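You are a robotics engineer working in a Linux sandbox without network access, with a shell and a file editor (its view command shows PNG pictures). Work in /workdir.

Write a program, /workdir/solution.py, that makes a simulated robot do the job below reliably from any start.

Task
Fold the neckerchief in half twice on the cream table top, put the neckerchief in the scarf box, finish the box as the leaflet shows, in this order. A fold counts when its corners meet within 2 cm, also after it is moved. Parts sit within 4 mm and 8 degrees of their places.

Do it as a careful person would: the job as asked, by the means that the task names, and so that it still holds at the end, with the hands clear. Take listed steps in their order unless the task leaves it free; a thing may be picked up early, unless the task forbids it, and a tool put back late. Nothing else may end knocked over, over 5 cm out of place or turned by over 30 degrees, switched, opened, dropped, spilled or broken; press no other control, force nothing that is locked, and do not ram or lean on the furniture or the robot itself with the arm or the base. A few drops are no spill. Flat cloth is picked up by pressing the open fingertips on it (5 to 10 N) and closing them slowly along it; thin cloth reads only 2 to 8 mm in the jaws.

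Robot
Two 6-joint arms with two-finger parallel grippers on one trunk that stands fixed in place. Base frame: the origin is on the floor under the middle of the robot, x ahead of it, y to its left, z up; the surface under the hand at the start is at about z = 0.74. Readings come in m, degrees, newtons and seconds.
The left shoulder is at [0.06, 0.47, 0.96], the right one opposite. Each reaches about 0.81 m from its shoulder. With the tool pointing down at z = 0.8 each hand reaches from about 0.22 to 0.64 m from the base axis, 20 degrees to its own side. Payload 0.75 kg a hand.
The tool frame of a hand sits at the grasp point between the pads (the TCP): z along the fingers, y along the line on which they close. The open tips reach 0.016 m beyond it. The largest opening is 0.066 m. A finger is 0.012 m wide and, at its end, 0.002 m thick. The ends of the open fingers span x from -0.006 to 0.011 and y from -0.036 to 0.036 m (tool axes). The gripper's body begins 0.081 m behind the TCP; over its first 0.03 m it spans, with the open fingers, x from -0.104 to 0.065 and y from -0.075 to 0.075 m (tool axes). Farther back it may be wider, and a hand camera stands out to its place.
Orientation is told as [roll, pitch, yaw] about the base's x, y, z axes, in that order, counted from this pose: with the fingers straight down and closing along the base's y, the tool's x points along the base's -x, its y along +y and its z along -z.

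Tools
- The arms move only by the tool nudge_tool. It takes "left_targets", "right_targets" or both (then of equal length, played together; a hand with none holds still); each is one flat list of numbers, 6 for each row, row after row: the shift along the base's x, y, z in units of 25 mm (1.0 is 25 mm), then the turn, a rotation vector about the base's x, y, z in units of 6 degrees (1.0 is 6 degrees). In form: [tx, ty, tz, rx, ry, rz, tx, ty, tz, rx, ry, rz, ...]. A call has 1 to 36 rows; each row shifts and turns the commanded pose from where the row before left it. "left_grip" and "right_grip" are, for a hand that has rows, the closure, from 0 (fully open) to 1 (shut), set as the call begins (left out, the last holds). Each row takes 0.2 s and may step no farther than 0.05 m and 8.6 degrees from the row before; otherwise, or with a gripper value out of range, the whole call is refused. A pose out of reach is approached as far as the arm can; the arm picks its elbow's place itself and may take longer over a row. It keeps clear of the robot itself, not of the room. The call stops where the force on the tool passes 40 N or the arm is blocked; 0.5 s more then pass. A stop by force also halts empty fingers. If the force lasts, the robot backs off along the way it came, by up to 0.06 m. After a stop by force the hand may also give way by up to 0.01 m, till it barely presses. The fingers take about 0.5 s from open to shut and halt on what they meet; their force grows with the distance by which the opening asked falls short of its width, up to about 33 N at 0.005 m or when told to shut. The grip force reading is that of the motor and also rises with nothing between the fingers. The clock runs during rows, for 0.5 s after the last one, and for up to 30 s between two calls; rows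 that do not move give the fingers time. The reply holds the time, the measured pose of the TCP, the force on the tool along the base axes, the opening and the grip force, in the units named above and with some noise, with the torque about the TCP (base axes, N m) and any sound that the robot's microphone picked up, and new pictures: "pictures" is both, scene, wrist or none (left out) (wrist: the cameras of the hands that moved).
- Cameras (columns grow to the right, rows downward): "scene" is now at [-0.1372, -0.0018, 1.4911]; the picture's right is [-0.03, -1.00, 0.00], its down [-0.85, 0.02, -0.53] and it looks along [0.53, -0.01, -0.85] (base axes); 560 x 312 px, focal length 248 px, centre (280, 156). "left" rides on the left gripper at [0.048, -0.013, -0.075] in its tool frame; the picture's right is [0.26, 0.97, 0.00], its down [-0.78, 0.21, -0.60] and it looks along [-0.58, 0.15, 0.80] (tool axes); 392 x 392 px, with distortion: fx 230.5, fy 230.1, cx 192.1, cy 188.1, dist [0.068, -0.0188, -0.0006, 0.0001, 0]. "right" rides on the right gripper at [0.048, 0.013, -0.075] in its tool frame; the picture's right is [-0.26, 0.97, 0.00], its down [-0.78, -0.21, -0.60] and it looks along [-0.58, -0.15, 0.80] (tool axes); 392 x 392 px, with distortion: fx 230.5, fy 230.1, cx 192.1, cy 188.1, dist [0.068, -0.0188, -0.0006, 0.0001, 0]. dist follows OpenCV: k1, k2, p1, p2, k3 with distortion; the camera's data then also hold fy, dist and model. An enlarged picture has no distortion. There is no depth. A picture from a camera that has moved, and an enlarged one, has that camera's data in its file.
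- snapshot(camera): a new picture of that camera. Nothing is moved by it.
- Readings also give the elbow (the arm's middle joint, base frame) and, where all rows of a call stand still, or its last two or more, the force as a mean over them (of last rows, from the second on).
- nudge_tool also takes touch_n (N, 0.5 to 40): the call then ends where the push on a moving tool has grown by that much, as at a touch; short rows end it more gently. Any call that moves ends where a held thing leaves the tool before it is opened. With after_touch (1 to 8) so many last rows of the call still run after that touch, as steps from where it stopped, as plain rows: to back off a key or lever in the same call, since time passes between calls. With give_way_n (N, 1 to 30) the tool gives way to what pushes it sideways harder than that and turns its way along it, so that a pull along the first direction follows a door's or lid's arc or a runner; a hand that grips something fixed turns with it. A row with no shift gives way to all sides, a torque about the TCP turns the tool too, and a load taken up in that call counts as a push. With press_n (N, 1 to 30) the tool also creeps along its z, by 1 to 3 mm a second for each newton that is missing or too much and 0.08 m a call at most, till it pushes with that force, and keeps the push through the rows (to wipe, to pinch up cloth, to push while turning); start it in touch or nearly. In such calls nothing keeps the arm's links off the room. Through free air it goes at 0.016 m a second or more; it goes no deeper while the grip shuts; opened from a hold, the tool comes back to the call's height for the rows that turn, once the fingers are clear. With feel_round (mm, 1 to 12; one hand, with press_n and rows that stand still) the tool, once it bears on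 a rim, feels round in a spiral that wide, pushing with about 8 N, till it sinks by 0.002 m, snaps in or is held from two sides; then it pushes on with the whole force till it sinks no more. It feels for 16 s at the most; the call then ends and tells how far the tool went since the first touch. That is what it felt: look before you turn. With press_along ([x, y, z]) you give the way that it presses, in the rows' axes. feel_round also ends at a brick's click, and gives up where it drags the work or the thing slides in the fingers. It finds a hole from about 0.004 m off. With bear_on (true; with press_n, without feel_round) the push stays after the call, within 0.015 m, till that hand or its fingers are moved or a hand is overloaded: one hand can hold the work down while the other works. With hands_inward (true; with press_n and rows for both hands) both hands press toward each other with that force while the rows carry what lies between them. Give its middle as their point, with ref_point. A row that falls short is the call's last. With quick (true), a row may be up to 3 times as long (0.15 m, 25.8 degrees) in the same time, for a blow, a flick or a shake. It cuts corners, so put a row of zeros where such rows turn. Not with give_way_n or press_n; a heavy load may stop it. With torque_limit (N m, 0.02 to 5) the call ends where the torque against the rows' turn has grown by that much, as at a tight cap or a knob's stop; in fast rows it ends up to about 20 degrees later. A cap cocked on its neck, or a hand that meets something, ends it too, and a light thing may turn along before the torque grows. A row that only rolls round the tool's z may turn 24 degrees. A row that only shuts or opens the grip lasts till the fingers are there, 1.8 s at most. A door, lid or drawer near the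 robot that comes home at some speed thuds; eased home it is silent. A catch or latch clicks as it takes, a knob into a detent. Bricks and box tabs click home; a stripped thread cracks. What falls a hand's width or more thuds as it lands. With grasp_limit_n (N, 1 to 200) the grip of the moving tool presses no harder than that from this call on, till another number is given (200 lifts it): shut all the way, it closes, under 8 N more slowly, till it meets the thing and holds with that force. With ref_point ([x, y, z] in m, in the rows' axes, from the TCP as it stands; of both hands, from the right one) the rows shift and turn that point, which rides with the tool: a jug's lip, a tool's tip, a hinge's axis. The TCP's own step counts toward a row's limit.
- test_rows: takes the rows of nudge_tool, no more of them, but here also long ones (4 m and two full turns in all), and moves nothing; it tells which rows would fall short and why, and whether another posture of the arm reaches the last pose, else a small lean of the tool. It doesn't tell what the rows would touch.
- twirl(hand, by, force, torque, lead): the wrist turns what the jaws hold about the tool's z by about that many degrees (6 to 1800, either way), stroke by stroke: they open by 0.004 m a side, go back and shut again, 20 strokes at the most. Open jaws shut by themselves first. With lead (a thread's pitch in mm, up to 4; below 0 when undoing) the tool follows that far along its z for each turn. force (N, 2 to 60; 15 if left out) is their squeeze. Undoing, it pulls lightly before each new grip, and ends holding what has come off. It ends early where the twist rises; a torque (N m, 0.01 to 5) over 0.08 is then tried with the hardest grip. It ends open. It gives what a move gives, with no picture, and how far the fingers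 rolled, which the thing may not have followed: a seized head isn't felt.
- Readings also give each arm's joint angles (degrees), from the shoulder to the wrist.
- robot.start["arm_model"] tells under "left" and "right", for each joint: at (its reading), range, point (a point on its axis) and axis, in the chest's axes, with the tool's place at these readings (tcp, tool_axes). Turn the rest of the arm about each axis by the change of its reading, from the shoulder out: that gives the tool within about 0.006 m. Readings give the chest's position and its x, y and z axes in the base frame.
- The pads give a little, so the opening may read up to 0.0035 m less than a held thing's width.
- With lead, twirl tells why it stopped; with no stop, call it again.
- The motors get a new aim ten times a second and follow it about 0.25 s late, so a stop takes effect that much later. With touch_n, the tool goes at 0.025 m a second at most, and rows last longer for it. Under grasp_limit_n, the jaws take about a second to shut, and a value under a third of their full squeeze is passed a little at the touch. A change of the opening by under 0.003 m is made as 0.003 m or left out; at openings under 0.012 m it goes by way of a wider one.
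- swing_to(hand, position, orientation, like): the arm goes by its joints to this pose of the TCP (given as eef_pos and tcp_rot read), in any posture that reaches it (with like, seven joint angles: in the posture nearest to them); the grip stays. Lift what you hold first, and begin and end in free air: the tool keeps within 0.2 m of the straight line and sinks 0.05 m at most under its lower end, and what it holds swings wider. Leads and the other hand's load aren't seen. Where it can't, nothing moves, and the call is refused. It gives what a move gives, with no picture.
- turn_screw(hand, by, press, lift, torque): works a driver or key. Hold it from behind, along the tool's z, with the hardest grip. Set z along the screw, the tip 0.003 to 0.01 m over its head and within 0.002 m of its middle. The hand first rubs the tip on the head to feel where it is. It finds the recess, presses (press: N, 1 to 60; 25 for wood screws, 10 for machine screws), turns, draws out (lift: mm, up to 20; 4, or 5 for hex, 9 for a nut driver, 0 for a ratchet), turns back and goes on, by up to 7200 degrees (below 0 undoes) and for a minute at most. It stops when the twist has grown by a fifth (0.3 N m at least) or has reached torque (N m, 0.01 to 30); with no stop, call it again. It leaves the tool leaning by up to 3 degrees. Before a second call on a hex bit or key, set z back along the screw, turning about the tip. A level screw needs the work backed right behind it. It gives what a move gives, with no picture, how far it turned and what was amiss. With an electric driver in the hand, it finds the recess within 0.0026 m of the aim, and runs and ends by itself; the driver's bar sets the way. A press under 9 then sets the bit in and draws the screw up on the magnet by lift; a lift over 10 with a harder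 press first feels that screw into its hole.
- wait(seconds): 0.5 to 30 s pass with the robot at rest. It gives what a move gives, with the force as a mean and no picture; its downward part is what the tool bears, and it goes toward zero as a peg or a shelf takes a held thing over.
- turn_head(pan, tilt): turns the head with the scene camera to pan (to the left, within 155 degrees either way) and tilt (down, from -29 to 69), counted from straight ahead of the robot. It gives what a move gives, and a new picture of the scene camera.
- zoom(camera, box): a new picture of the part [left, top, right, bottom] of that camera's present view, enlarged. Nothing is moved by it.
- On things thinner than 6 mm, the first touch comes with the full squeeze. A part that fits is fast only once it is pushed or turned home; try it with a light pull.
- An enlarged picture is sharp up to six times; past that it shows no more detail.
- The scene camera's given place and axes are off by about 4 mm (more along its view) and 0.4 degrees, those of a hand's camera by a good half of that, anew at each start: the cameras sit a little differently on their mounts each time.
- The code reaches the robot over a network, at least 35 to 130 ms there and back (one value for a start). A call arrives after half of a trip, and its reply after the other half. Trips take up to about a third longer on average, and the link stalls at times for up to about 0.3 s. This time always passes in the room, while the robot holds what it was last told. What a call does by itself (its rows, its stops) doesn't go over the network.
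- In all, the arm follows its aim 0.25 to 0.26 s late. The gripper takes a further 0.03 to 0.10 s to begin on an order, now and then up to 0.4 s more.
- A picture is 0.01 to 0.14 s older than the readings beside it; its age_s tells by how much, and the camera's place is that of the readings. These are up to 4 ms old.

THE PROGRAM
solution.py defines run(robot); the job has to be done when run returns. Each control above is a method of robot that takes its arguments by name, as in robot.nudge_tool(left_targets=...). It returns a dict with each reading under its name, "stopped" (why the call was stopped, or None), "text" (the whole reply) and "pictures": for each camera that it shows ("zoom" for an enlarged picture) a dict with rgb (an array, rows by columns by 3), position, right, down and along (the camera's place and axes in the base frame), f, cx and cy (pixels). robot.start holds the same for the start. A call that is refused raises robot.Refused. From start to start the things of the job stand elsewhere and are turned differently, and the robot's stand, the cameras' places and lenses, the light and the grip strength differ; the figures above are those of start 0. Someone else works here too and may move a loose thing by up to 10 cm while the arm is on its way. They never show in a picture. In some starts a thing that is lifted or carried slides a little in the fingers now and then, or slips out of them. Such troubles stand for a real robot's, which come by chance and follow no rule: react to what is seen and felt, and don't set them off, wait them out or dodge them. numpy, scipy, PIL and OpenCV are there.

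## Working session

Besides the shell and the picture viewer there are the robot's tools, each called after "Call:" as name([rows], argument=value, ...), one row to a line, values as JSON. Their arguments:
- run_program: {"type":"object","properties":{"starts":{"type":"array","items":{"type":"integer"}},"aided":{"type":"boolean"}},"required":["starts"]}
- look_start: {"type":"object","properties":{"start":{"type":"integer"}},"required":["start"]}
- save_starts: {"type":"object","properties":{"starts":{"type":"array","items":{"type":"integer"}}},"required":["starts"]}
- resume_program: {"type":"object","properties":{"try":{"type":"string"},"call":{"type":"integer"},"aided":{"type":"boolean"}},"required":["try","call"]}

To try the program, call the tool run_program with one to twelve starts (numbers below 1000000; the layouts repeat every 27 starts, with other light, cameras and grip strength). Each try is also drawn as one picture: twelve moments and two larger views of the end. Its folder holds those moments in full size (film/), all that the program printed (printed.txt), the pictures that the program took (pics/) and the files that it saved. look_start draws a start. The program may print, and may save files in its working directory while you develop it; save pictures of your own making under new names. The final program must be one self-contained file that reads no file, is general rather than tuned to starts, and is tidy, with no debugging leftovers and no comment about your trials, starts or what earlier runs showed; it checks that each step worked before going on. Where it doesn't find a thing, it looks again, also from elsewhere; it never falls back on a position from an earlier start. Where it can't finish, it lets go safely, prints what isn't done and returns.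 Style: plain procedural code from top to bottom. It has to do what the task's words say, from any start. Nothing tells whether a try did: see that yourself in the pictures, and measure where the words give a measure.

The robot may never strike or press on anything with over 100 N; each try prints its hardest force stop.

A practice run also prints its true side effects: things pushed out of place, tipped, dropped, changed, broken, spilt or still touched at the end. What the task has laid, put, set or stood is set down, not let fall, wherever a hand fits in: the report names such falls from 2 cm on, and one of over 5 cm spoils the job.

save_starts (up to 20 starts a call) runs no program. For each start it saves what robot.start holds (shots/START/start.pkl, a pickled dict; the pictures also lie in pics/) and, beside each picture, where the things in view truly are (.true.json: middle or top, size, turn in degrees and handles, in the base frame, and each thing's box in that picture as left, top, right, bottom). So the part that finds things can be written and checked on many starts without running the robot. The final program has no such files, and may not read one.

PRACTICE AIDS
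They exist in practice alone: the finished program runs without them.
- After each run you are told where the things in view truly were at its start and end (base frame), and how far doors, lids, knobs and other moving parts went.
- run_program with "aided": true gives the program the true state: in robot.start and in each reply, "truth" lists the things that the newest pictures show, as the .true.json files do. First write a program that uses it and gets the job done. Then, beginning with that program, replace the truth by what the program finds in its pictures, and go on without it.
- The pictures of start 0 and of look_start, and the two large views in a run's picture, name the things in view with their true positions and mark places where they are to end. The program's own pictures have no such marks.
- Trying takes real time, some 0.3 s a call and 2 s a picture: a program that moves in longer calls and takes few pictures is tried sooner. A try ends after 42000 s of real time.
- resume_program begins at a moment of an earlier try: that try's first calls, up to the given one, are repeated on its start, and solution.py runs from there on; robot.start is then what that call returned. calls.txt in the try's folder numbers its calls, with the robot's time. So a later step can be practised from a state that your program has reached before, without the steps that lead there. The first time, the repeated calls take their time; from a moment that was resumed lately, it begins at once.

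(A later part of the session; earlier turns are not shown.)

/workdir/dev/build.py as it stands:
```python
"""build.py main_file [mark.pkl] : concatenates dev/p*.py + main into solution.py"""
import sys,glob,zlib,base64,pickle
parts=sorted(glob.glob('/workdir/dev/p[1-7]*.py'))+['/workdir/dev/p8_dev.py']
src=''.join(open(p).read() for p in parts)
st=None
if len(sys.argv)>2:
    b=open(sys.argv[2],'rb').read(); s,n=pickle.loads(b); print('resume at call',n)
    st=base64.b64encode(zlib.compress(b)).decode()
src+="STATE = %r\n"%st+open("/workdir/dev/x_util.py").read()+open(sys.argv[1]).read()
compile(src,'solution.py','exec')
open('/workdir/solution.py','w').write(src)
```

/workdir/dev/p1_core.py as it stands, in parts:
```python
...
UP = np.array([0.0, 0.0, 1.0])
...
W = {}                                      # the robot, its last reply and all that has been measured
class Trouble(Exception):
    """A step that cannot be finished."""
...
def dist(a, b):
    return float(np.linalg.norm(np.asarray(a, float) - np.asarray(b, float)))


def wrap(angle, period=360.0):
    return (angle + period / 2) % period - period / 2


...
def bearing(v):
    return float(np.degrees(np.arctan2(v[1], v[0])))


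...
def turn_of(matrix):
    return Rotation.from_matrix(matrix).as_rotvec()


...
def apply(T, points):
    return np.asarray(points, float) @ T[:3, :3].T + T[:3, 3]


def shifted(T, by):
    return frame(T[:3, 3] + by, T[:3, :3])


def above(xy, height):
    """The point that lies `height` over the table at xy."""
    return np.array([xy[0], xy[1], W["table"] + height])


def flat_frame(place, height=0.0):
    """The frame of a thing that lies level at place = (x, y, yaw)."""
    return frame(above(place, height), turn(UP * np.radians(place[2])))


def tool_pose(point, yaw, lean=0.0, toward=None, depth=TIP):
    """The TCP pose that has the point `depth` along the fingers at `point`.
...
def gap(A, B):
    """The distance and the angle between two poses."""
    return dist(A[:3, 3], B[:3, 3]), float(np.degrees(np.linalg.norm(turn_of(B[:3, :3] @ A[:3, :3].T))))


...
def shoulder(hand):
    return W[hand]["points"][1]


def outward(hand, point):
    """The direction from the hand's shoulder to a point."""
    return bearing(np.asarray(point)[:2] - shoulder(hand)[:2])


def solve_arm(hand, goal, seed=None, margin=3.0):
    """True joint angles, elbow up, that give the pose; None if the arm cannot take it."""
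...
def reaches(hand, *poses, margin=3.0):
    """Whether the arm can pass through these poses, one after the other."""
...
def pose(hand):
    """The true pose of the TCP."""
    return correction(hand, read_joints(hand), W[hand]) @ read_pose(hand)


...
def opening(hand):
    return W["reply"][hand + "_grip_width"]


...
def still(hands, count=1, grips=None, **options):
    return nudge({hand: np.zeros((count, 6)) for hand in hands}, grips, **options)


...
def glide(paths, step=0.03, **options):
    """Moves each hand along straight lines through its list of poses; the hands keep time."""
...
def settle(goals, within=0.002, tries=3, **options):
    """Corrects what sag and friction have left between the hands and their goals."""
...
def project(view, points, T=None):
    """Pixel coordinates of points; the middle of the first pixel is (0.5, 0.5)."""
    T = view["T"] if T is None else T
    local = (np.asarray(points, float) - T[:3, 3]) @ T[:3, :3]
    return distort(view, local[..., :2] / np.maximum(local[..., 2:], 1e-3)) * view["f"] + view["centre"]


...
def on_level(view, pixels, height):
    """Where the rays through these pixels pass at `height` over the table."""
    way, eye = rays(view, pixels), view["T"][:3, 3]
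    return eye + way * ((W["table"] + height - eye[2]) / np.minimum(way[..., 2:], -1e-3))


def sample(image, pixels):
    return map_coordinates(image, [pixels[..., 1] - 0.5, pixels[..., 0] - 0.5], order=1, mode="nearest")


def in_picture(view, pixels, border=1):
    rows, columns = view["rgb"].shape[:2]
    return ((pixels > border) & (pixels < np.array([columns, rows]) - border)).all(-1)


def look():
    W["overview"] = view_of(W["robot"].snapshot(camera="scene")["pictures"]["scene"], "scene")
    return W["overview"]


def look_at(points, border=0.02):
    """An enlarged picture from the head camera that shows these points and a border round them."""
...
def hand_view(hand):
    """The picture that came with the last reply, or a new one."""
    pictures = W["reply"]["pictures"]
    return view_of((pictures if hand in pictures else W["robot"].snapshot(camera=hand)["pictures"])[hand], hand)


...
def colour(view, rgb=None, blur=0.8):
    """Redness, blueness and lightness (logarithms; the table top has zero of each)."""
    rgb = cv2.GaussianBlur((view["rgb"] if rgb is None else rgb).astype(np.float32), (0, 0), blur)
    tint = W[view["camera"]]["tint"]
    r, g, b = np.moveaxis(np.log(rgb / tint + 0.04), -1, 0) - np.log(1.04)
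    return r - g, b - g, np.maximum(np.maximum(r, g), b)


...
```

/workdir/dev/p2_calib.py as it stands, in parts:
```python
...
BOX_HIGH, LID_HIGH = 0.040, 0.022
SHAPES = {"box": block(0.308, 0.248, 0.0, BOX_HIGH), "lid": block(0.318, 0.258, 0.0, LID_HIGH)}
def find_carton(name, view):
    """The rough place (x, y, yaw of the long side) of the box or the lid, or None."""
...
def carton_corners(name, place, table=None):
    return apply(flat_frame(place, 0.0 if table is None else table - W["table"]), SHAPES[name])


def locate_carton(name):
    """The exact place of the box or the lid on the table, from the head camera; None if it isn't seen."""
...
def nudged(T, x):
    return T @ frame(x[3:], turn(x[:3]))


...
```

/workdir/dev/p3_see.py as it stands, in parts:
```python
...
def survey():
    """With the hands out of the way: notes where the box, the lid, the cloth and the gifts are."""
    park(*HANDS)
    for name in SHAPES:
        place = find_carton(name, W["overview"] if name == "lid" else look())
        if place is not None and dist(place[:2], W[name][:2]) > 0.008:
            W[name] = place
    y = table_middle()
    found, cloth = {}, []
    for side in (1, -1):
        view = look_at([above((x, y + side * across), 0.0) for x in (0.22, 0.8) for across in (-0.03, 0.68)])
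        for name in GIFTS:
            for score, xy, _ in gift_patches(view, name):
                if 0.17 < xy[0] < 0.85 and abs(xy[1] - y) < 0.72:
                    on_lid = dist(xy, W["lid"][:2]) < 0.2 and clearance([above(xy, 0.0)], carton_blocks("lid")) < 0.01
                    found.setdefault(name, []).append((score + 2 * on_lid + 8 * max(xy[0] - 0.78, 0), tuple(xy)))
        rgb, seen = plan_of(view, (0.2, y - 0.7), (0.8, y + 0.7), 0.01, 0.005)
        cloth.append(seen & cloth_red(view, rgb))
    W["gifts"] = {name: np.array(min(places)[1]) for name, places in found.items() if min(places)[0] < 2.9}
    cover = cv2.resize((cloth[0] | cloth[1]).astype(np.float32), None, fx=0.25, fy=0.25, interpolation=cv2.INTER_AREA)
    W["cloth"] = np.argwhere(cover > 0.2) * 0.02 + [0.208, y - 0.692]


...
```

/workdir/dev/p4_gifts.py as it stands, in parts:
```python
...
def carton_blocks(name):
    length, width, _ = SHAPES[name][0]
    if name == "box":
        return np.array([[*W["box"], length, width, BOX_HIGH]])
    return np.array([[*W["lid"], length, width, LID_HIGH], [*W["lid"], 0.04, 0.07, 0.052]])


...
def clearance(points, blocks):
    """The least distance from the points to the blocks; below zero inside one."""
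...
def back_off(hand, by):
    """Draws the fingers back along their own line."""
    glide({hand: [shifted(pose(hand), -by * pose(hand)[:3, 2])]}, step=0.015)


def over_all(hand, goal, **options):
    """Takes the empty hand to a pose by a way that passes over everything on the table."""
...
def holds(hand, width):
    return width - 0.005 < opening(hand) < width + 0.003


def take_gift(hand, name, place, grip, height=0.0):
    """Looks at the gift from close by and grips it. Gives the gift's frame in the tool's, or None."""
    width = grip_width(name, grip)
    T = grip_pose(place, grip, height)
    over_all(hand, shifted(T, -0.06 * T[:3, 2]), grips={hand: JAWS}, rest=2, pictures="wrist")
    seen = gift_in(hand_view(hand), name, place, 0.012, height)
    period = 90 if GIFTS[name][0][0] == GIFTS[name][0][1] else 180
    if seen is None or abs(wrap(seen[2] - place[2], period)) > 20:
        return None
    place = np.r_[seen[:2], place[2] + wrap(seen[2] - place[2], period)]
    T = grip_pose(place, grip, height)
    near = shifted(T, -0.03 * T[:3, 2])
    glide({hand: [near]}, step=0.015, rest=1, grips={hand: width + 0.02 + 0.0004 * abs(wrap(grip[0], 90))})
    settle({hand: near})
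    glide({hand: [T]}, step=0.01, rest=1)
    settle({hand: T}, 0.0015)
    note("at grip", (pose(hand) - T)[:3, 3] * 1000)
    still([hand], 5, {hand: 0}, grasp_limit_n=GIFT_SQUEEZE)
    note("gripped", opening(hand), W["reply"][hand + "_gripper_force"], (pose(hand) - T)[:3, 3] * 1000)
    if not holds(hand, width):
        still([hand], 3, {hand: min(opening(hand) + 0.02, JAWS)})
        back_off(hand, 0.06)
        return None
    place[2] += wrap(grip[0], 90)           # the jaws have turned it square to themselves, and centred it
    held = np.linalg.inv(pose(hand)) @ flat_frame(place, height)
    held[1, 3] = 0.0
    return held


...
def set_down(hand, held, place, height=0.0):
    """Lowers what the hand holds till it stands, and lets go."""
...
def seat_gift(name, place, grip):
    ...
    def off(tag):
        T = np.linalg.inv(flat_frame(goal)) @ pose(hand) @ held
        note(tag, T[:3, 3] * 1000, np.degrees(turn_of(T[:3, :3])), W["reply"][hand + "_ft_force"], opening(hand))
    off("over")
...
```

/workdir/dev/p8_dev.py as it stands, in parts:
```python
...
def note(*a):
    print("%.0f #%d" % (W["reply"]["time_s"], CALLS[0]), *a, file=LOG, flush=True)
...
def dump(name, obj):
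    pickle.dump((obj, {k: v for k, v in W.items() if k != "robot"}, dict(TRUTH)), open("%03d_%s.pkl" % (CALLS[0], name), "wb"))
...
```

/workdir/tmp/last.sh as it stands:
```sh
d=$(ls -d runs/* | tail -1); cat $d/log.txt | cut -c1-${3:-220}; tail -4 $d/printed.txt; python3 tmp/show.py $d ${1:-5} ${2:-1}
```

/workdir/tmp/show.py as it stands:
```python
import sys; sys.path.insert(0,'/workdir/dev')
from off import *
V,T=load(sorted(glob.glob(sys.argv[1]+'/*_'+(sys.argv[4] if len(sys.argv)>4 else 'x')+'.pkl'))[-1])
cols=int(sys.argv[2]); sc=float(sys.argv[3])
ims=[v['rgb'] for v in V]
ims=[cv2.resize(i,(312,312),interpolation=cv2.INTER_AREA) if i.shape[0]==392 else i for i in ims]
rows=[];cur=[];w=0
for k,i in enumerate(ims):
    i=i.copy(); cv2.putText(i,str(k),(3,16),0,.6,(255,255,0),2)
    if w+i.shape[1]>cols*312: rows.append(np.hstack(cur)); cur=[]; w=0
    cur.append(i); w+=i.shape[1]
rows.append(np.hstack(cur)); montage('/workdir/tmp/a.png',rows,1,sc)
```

View /workdir/tmp/a.png

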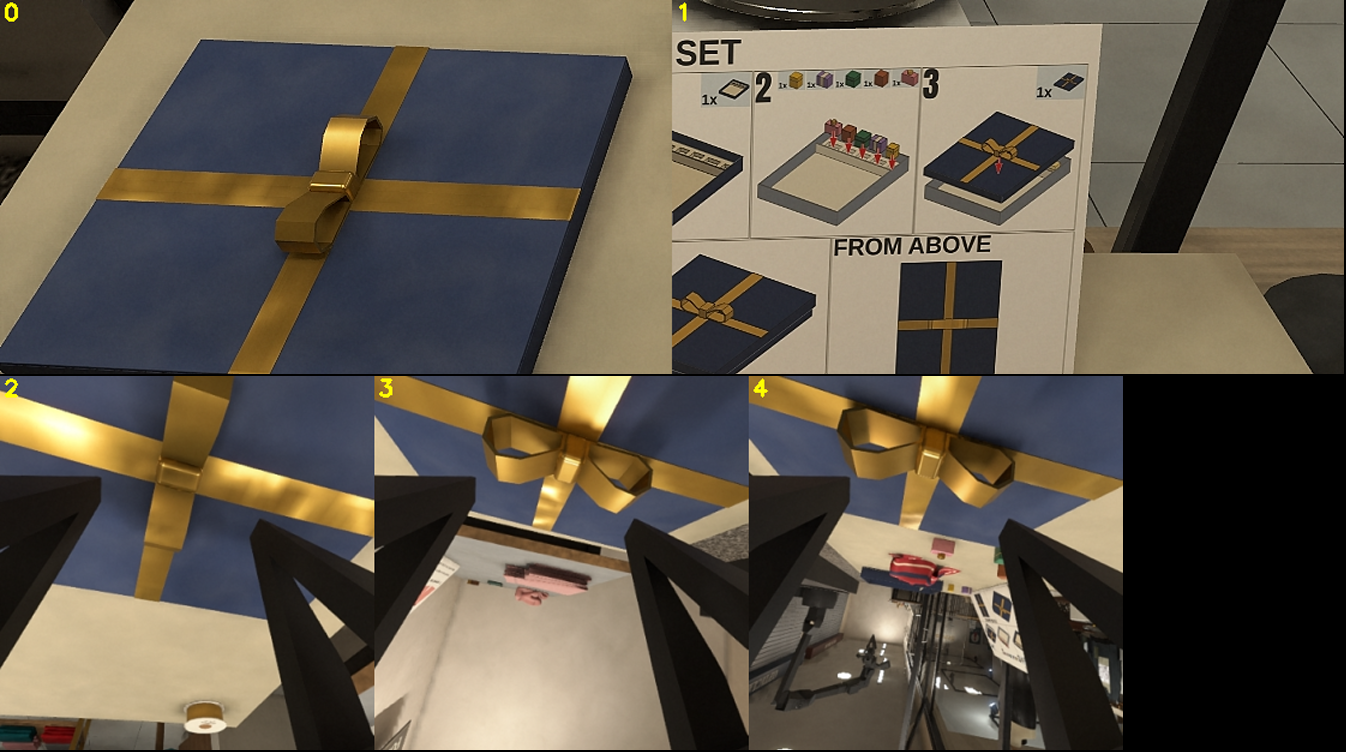

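```bash
cd /workdir; cat > dev/p5_lid.py <<'E'


# ---------------------------------------------------------------- the lid

RIBBON, KNOT = 0.022, 0.024                 # widths; the knot's is along the lid's long side
LID_HOME = BOX_HIGH + 0.002 - LID_HIGH      # height of the lid's rim when it sits on the box


def lid_marks():
    """Points on the edges of the lid's navy fields, each with a second point just inside the field."""
    length, width, _ = SHAPES["lid"][0]
    marks = [(x, RIBBON / 2, 0, 1) for x in np.arange(0.03, length - 0.01, 0.008)]
    marks += [(RIBBON / 2, y, 1, 0) for y in np.arange(0.08, width - 0.005, 0.006)]
    marks += [(x, width, 0, -1) for x in np.arange(0.025, length - 0.01, 0.012)]
    marks += [(length, y, -1, 0) for y in np.arange(0.025, width - 0.01, 0.012)]
    marks = np.vstack([np.array(marks) * [a, b, a, b] for a in (1, -1) for b in (1, -1)])
    top = np.full(len(marks), LID_HIGH)
    return np.c_[marks[:, :2], top], np.c_[marks[:, :2] + 0.001 * marks[:, 2:], top]


def fit_lid(view, T, spread, reaches_px):
    """The lid's frame, from a guess T and the spread of its errors (turns, shifts); None if it isn't there."""
    red, blue, _ = colour(view)
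    rgb = view["rgb"] / W[view["camera"]]["tint"]
    points, inner = lid_marks()
    x = np.zeros(6)
    for reach in reaches_px:
        pixels = project(view, apply(nudged(T, x), points))
        normal = project(view, apply(nudged(T, x), inner)) - pixels
        along = project(view, apply(nudged(T, x), points + np.cross(inner - points, UP))) - pixels
        along /= np.linalg.norm(along, axis=1, keepdims=True)
        normal -= along * (normal * along).sum(1, keepdims=True)
        normal /= np.linalg.norm(normal, axis=1, keepdims=True)
        steps = np.arange(-reach - 3, reach + 3.01, 0.5)
        lines = pixels[:, None] + normal[:, None] * steps[:, None]
        blueness, warmth, inside = sample(blue - red, lines), sample(rgb[..., 0] - 0.5 * rgb[..., 2], lines), in_picture(view, lines)
        fits = (blueness[:, 12:] > 0.35) & (blueness[:, :-12] < 0.15) & (warmth[:, :-12] > 0.15) & inside[:, 12:] & inside[:, :-12]
        fall = (warmth[:, 5:-7] - warmth[:, 7:-5]) * fits
        found = np.flatnonzero(fall.max(1) > 0.02)
        if len(found) < 25:
            return None
        best = fall[found] * (fall[found] > 0.6 * fall[found].max(1, keepdims=True))
        best *= abs(np.arange(fall.shape[1]) - fall[found].argmax(1)[:, None]) < 5
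        seen = pixels[found] + normal[found] * (best @ steps[6:-6] / best.sum(1))[:, None]

        def misses(x):
            return ((project(view, apply(nudged(T, x), points[found])) - seen) * normal[found]).sum(1)
        x = least_squares(lambda x: np.r_[misses(x), x / spread], x, loss="soft_l1", f_scale=reach / 6, x_scale=spread).x
    note("fit_lid", view["camera"], len(found), "%.2f" % np.median(abs(misses(x))), np.degrees(x[:3]), x[3:] * 1000)
    return nudged(T, x) if np.median(abs(misses(x))) < 0.7 else None


def locate_lid():
    """The lid's frame wherever it lies, on the table or on the box; None if it isn't seen."""
    place = find_carton("lid", look())
    if place is None:
        return None
    view = look_at(carton_corners("lid", place), 0.05)
    raised = clearance(carton_corners("lid", place)[:4].mean(0, keepdims=True), carton_blocks("box")) < 0.11
    if not raised:
        return fit_lid(view, flat_frame(place), [1e-4, 1e-4, 0.1, 0.01, 0.01, 1e-4], (15, 8, 4, 3))
    middle = on_level(view, project(view, above(place, LID_HIGH)), LID_HIGH + 0.025)
    return fit_lid(view, flat_frame([*middle[:2], place[2]], 0.025), [0.1, 0.1, 0.1, 0.02, 0.02, 0.015], (25, 15, 8, 4, 3))


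def lid_in_hand(hand, held, spread=(0.05, 0.005, 0.03, 0.004, 0.004, 0.001)):
    """The lid's frame in the tool's, as the hand's camera shows it; None if it isn't where it should be."""
    view = hand_view(hand)
    dump("lid", (view, pose(hand) @ held))
    T = fit_lid(view, pose(hand) @ held, spread, (20, 10, 5, 3))
    return None if T is None else np.linalg.inv(pose(hand)) @ T


def knot_grips(hand, lid):
    """The tool's poses on the knot that the arm can take, best first."""
    poses = []
    for yaw in (90, -90):
        for lean in (0, 10, -10, 20, -20, 30, -30):
            T = lid @ tool_pose([0, 0, LID_HIGH + 0.005 + 0.00015 * abs(lean)], yaw, lean)
            if reaches(hand, T) and reaches(hand, shifted(T, UP * 0.07)):
                poses.append((abs(lean) / 10 + abs(solve_arm(hand, T)[5]), T))
                break
    return [T for _, T in sorted(poses, key=lambda choice: choice[0])]


def take_lid(hand, lid, T):
    """Grips the lid by its knot. Gives the lid's frame in the tool's, or None."""
    grip = np.linalg.inv(lid) @ T
    over_all(hand, shifted(T, UP * 0.06), grips={hand: 0.05}, rest=2, pictures="wrist")
    seen = lid_in_hand(hand, np.linalg.inv(pose(hand)) @ lid, (0.003, 0.003, 0.02, 0.004, 0.004, 0.002))
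    if seen is None or gap(pose(hand) @ seen, lid)[0] > 0.01:
        return None
    T = pose(hand) @ seen @ grip
    glide({hand: [shifted(T, UP * 0.025)]}, step=0.015, rest=1)
    settle({hand: shifted(T, UP * 0.025)})
    glide({hand: [T]}, step=0.008, rest=1)
    settle({hand: T}, 0.0015)
    still([hand], 5, {hand: 0}, grasp_limit_n=30)
    note("knot", opening(hand), W["reply"][hand + "_gripper_force"])
    if not holds(hand, KNOT):
        still([hand], 3, {hand: 0.05})
        back_off(hand, 0.06)
        return None
    return np.linalg.inv(grip)


def carry_lid(hand, held, frames, step=0.02):
    """Takes the lid through these frames. Gives its frame in the tool's, seen anew, or None if it is gone."""
    glide({hand: [T @ np.linalg.inv(held) for T in frames]}, step=step, rest=2, pictures="wrist")
    if not holds(hand, KNOT):
        return None
    seen = lid_in_hand(hand, held)
    return held if seen is None else seen


def hand_lid_over(lid):
    """The left hand brings the lid to the middle of the table, where the right one reaches it."""
    hand, grips = "left", knot_grips("left", lid)
    if not grips:
        raise Trouble("the lid cannot be reached")
    held = take_lid(hand, lid, grips[0])
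    if held is None:
        return
    start = np.r_[lid[:2, 3], bearing(lid[:, 0])]
    tool_yaw = bearing(np.cross(grips[0][:3, 1], UP))
    spin = -90 - (outward(hand, start) + wrap(tool_yaw - outward(hand, start)))
    spin = spin if spin > -135 else spin + 180
    goal = np.array([0.355, max(0.0, W["box"][1] + 0.28), start[2] + spin])
    via = np.array([0.41, (start[1] + goal[1]) / 2, goal[2]])
    places = [start, np.r_[0.41, start[1:]], (np.r_[0.41, start[1:]] + via) / 2, via, goal]
    held = carry_lid(hand, held, [flat_frame(place, 0.025) for place in places])
    if held is not None:
        set_down(hand, held, goal)


def lid_is_on(lid):
    off = np.linalg.inv(flat_frame(W["box"], LID_HOME)) @ lid
    note("lid off", off[:3, 3] * 1000, np.degrees(turn_of(off[:3, :3])))
    return np.hypot(*off[:2, 3]) < 0.008 and abs(off[2, 3]) < 0.007 and off[2, 2] > np.cos(np.radians(1.8))


def put_lid_on(lid):
    hand = "right"
    T = knot_grips(hand, lid)[0]
    held = take_lid(hand, lid, T)
    if held is None:
        return
    start = np.r_[lid[:2, 3], bearing(lid[:, 0])]
    goal = np.r_[W["box"][:2], start[2] + wrap(W["box"][2] - start[2], 180)]
    high = max(BOX_HIGH + 0.018, lid[2, 3] - W["table"] + 0.018)
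    held = carry_lid(hand, held, [flat_frame(start, high + 0.008), flat_frame(goal, high + 0.004)])
    if held is None:
        return
    over = flat_frame(goal, BOX_HIGH + 0.008) @ np.linalg.inv(held)
    glide({hand: [over]}, step=0.008, rest=1)
    settle({hand: over}, 0.0008, 4)
    def off(tag):
        T = np.linalg.inv(flat_frame(goal)) @ pose(hand) @ held
        note(tag, T[:3, 3] * 1000, np.degrees(turn_of(T[:3, :3])), W["reply"][hand + "_ft_force"], opening(hand))
    off("over")
    still([hand], 10, press_n=5); off("pressed")
    if (pose(hand) @ held)[2, 3] > W["table"] + LID_HOME + 0.006:
        still([hand], 5, press_n=8, feel_round=5); off("felt")
    still([hand], 6, press_n=12); off("home")
    still([hand], 3, {hand: 0.045})
    back_off(hand, 0.06)


def close_box():
    for attempt in range(8):
        survey()
        lid = locate_lid()
        if lid is None:
            continue
        if lid_is_on(lid):
            return
        if dist(lid[:2, 3], shoulder("right")[:2]) < 0.62 and knot_grips("right", lid):
            box = locate_carton("box")[0] if dist(lid[:2, 3], W["box"][:2]) > 0.25 else None
            W["box"] = W["box"] if box is None else box
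            put_lid_on(lid)
        else:
            hand_lid_over(lid)
    raise Trouble("the lid is not on the box")
E
python3 - <<'E'
s=open('/workdir/dev/p3_see.py').read()
s=s.replace('''        if place is not None and dist(place[:2], W[name][:2]) > 0.008:
            W[name] = place
''','''        if place is not None and dist(place[:2], W[name][:2]) > 0.012 and (name == "lid" or dist(W["lid"][:2], W["box"][:2]) > 0.25):
            W[name] = place
''').replace('''    for name in SHAPES:
        place = find_carton(name, W["overview"] if name == "lid" else look())
''','''    look()
    for name in ("lid", "box"):
        place = find_carton(name, W["overview"])
''')
open('/workdir/dev/p3_see.py','w').write(s)
E
cat > dev/m_x.py <<'E'
@guarded
def run(V):
    W['middle']=W['box'][1]+.385; W['cloth high']=.05
    survey(); note(W['lid']); v=look_at(carton_corners('lid',W['lid']),.05); dump('lidhead',v)
    lid=locate_lid(); T=knot_grips('left',lid)[0]
    held=take_lid('left',lid,T)
    p=np.r_[lid[:2,3],bearing(lid[:,0])]
    held=carry_lid('left',held,[flat_frame(p,.03)]); note(held); V.append(hand_view('left')); V.append(look_at(carton_corners('lid',W['lid']),.05)); st('up','left')
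    set_down('left',held,p)
E
python3 dev/build.py dev/m_x.py runs/037_start3/mark_cal.pkl
```

```text
resume at call 20
```

Call:
resume_program(try="037_start3", call=20, aided=true)

```text
start 3: the program ran to its end; ended at 42 s after 6 calls; force stops 0; side effects: none; picture: runs/040_start3/film.png
truly, at the start (base frame, m): neckerchief middle [0.424, -0.053, 0.758], its own corners [[0.427, 0.051, 0.741], [0.36, -0.06, 0.741], [0.418, -0.197, 0.741], [0.545, -0.014, 0.743]], 24% lying open; cream table top top [0.56, 0.0, 0.74], turned -90.0 degrees; scarf box top [0.359, -0.385, 0.744], turned -90.0 degrees; scarf box lid middle [0.39, 0.458, 0.766], turned -3.0 degrees; scent bottle middle [0.447, 0.209, 0.756], turned -179.0 degrees; cedar block middle [0.602, 0.135, 0.755], turned 47.0 degrees; ring case middle [0.545, 0.248, 0.755], turned -84.0 degrees; guest soap middle [0.658, -0.32, 0.754], turned 150.0 degrees; lip balm middle [0.594, -0.331, 0.754], turned -82.0 degrees; scarf box middle [0.39, -0.385, 0.76], turned -90.0 degrees
truly, at the end (base frame, m): neckerchief middle [0.424, -0.053, 0.758], its own corners [[0.427, 0.051, 0.741], [0.36, -0.06, 0.741], [0.418, -0.197, 0.741], [0.545, -0.014, 0.743]], 24% lying open; cream table top top [0.56, 0.0, 0.74], turned -90.0 degrees; scarf box top [0.359, -0.385, 0.744], turned -90.0 degrees; scarf box lid middle [0.39, 0.458, 0.766], turned -3.0 degrees; scent bottle middle [0.447, 0.209, 0.756], turned -179.0 degrees; cedar block middle [0.602, 0.135, 0.755], turned 47.0 degrees; ring case middle [0.545, 0.248, 0.755], turned -84.0 degrees; guest soap middle [0.658, -0.32, 0.754], turned 150.0 degrees; lip balm middle [0.594, -0.331, 0.754], turned -82.0 degrees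; scarf box middle [0.39, -0.385, 0.76], turned -90.0 degrees
```

```bash
cd /workdir; sh tmp/last.sh 4 1
```

```text
41 #23 [ 0.392  0.459 87.328]
41 #26 fit_lid scene 129 0.90 [-0.     0.     0.323] [ 4.064 -6.84   0.002]
41 #26 EXC ]
                        ~~~~~~~~~~^^^^^^^^^^^^
  File "solution.py", line 1136, in knot_grips
    T = lid @ tool_pose([0, 0, LID_HIGH + 0.005 + 0.00015 * abs(lean)], yaw, lean)
        ~~~~^~~~~~~~~~~~~~~~~~~~~~~~~~~~~~~~~~~~~~~~~~~~~~~~~~~~~~~~~~~~~~~~~~~~~~
ValueError: matmul: Input operand 0 does not have enough dimensions (has 0, gufunc core with signature (n?,k),(k,m?)->(n?,m?) requires 1)
Traceback (most recent call last):
  File "/workdir/tmp/show.py", line 12, in <module>
    rows.append(np.hstack(cur)); montage('/workdir/tmp/a.png',rows,1,sc)
                ~~~~~~~~~^^^^^
ValueError: need at least one array to concatenate
```

```bash
cd /workdir; ls dev runs | head -120; wc -l dev/*.py
```

```text
dev:
arm.py
base0.py
build.py
m_cal.py
m_g.py
m_look.py
m_x.py
off.py
p1_core.py
p2_calib.py
p3_see.py
p4_gifts.py
p5_lid.py
p8_dev.py
vis.py
x_util.py

runs:
002_start1
004_start1
005_start1
006_start1
007_start1
008_start1
008_start55
009_start1003
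009_start2005
009_start3009
009_start4020
010_start1
011_start1
011_start20
011_start21
011_start3
012_start1
013_start1
014_start1
015_start1
016_start1
017_start1
018_start1
019_start1
020_start1
021_start1
022_start1
023_start1
024_start1
025_start1
026_start1
027_start1
028_start1
029_start1
030_start1
031_start1
032_start1
033_start1
034_start1
035_start1
036_start1
037_start12
037_start15
037_start21
037_start25
037_start3
037_start8
038_start3
039_start3
040_start3
   14 dev/arm.py
   38 dev/base0.py
   11 dev/build.py
   15 dev/m_cal.py
   12 dev/m_g.py
   16 dev/m_look.py
    9 dev/m_x.py
   26 dev/off.py
  435 dev/p1_core.py
  205 dev/p2_calib.py
  123 dev/p3_see.py
  294 dev/p4_gifts.py
  183 dev/p5_lid.py
   41 dev/p8_dev.py
   67 dev/vis.py
   76 dev/x_util.py
 1565 total
```

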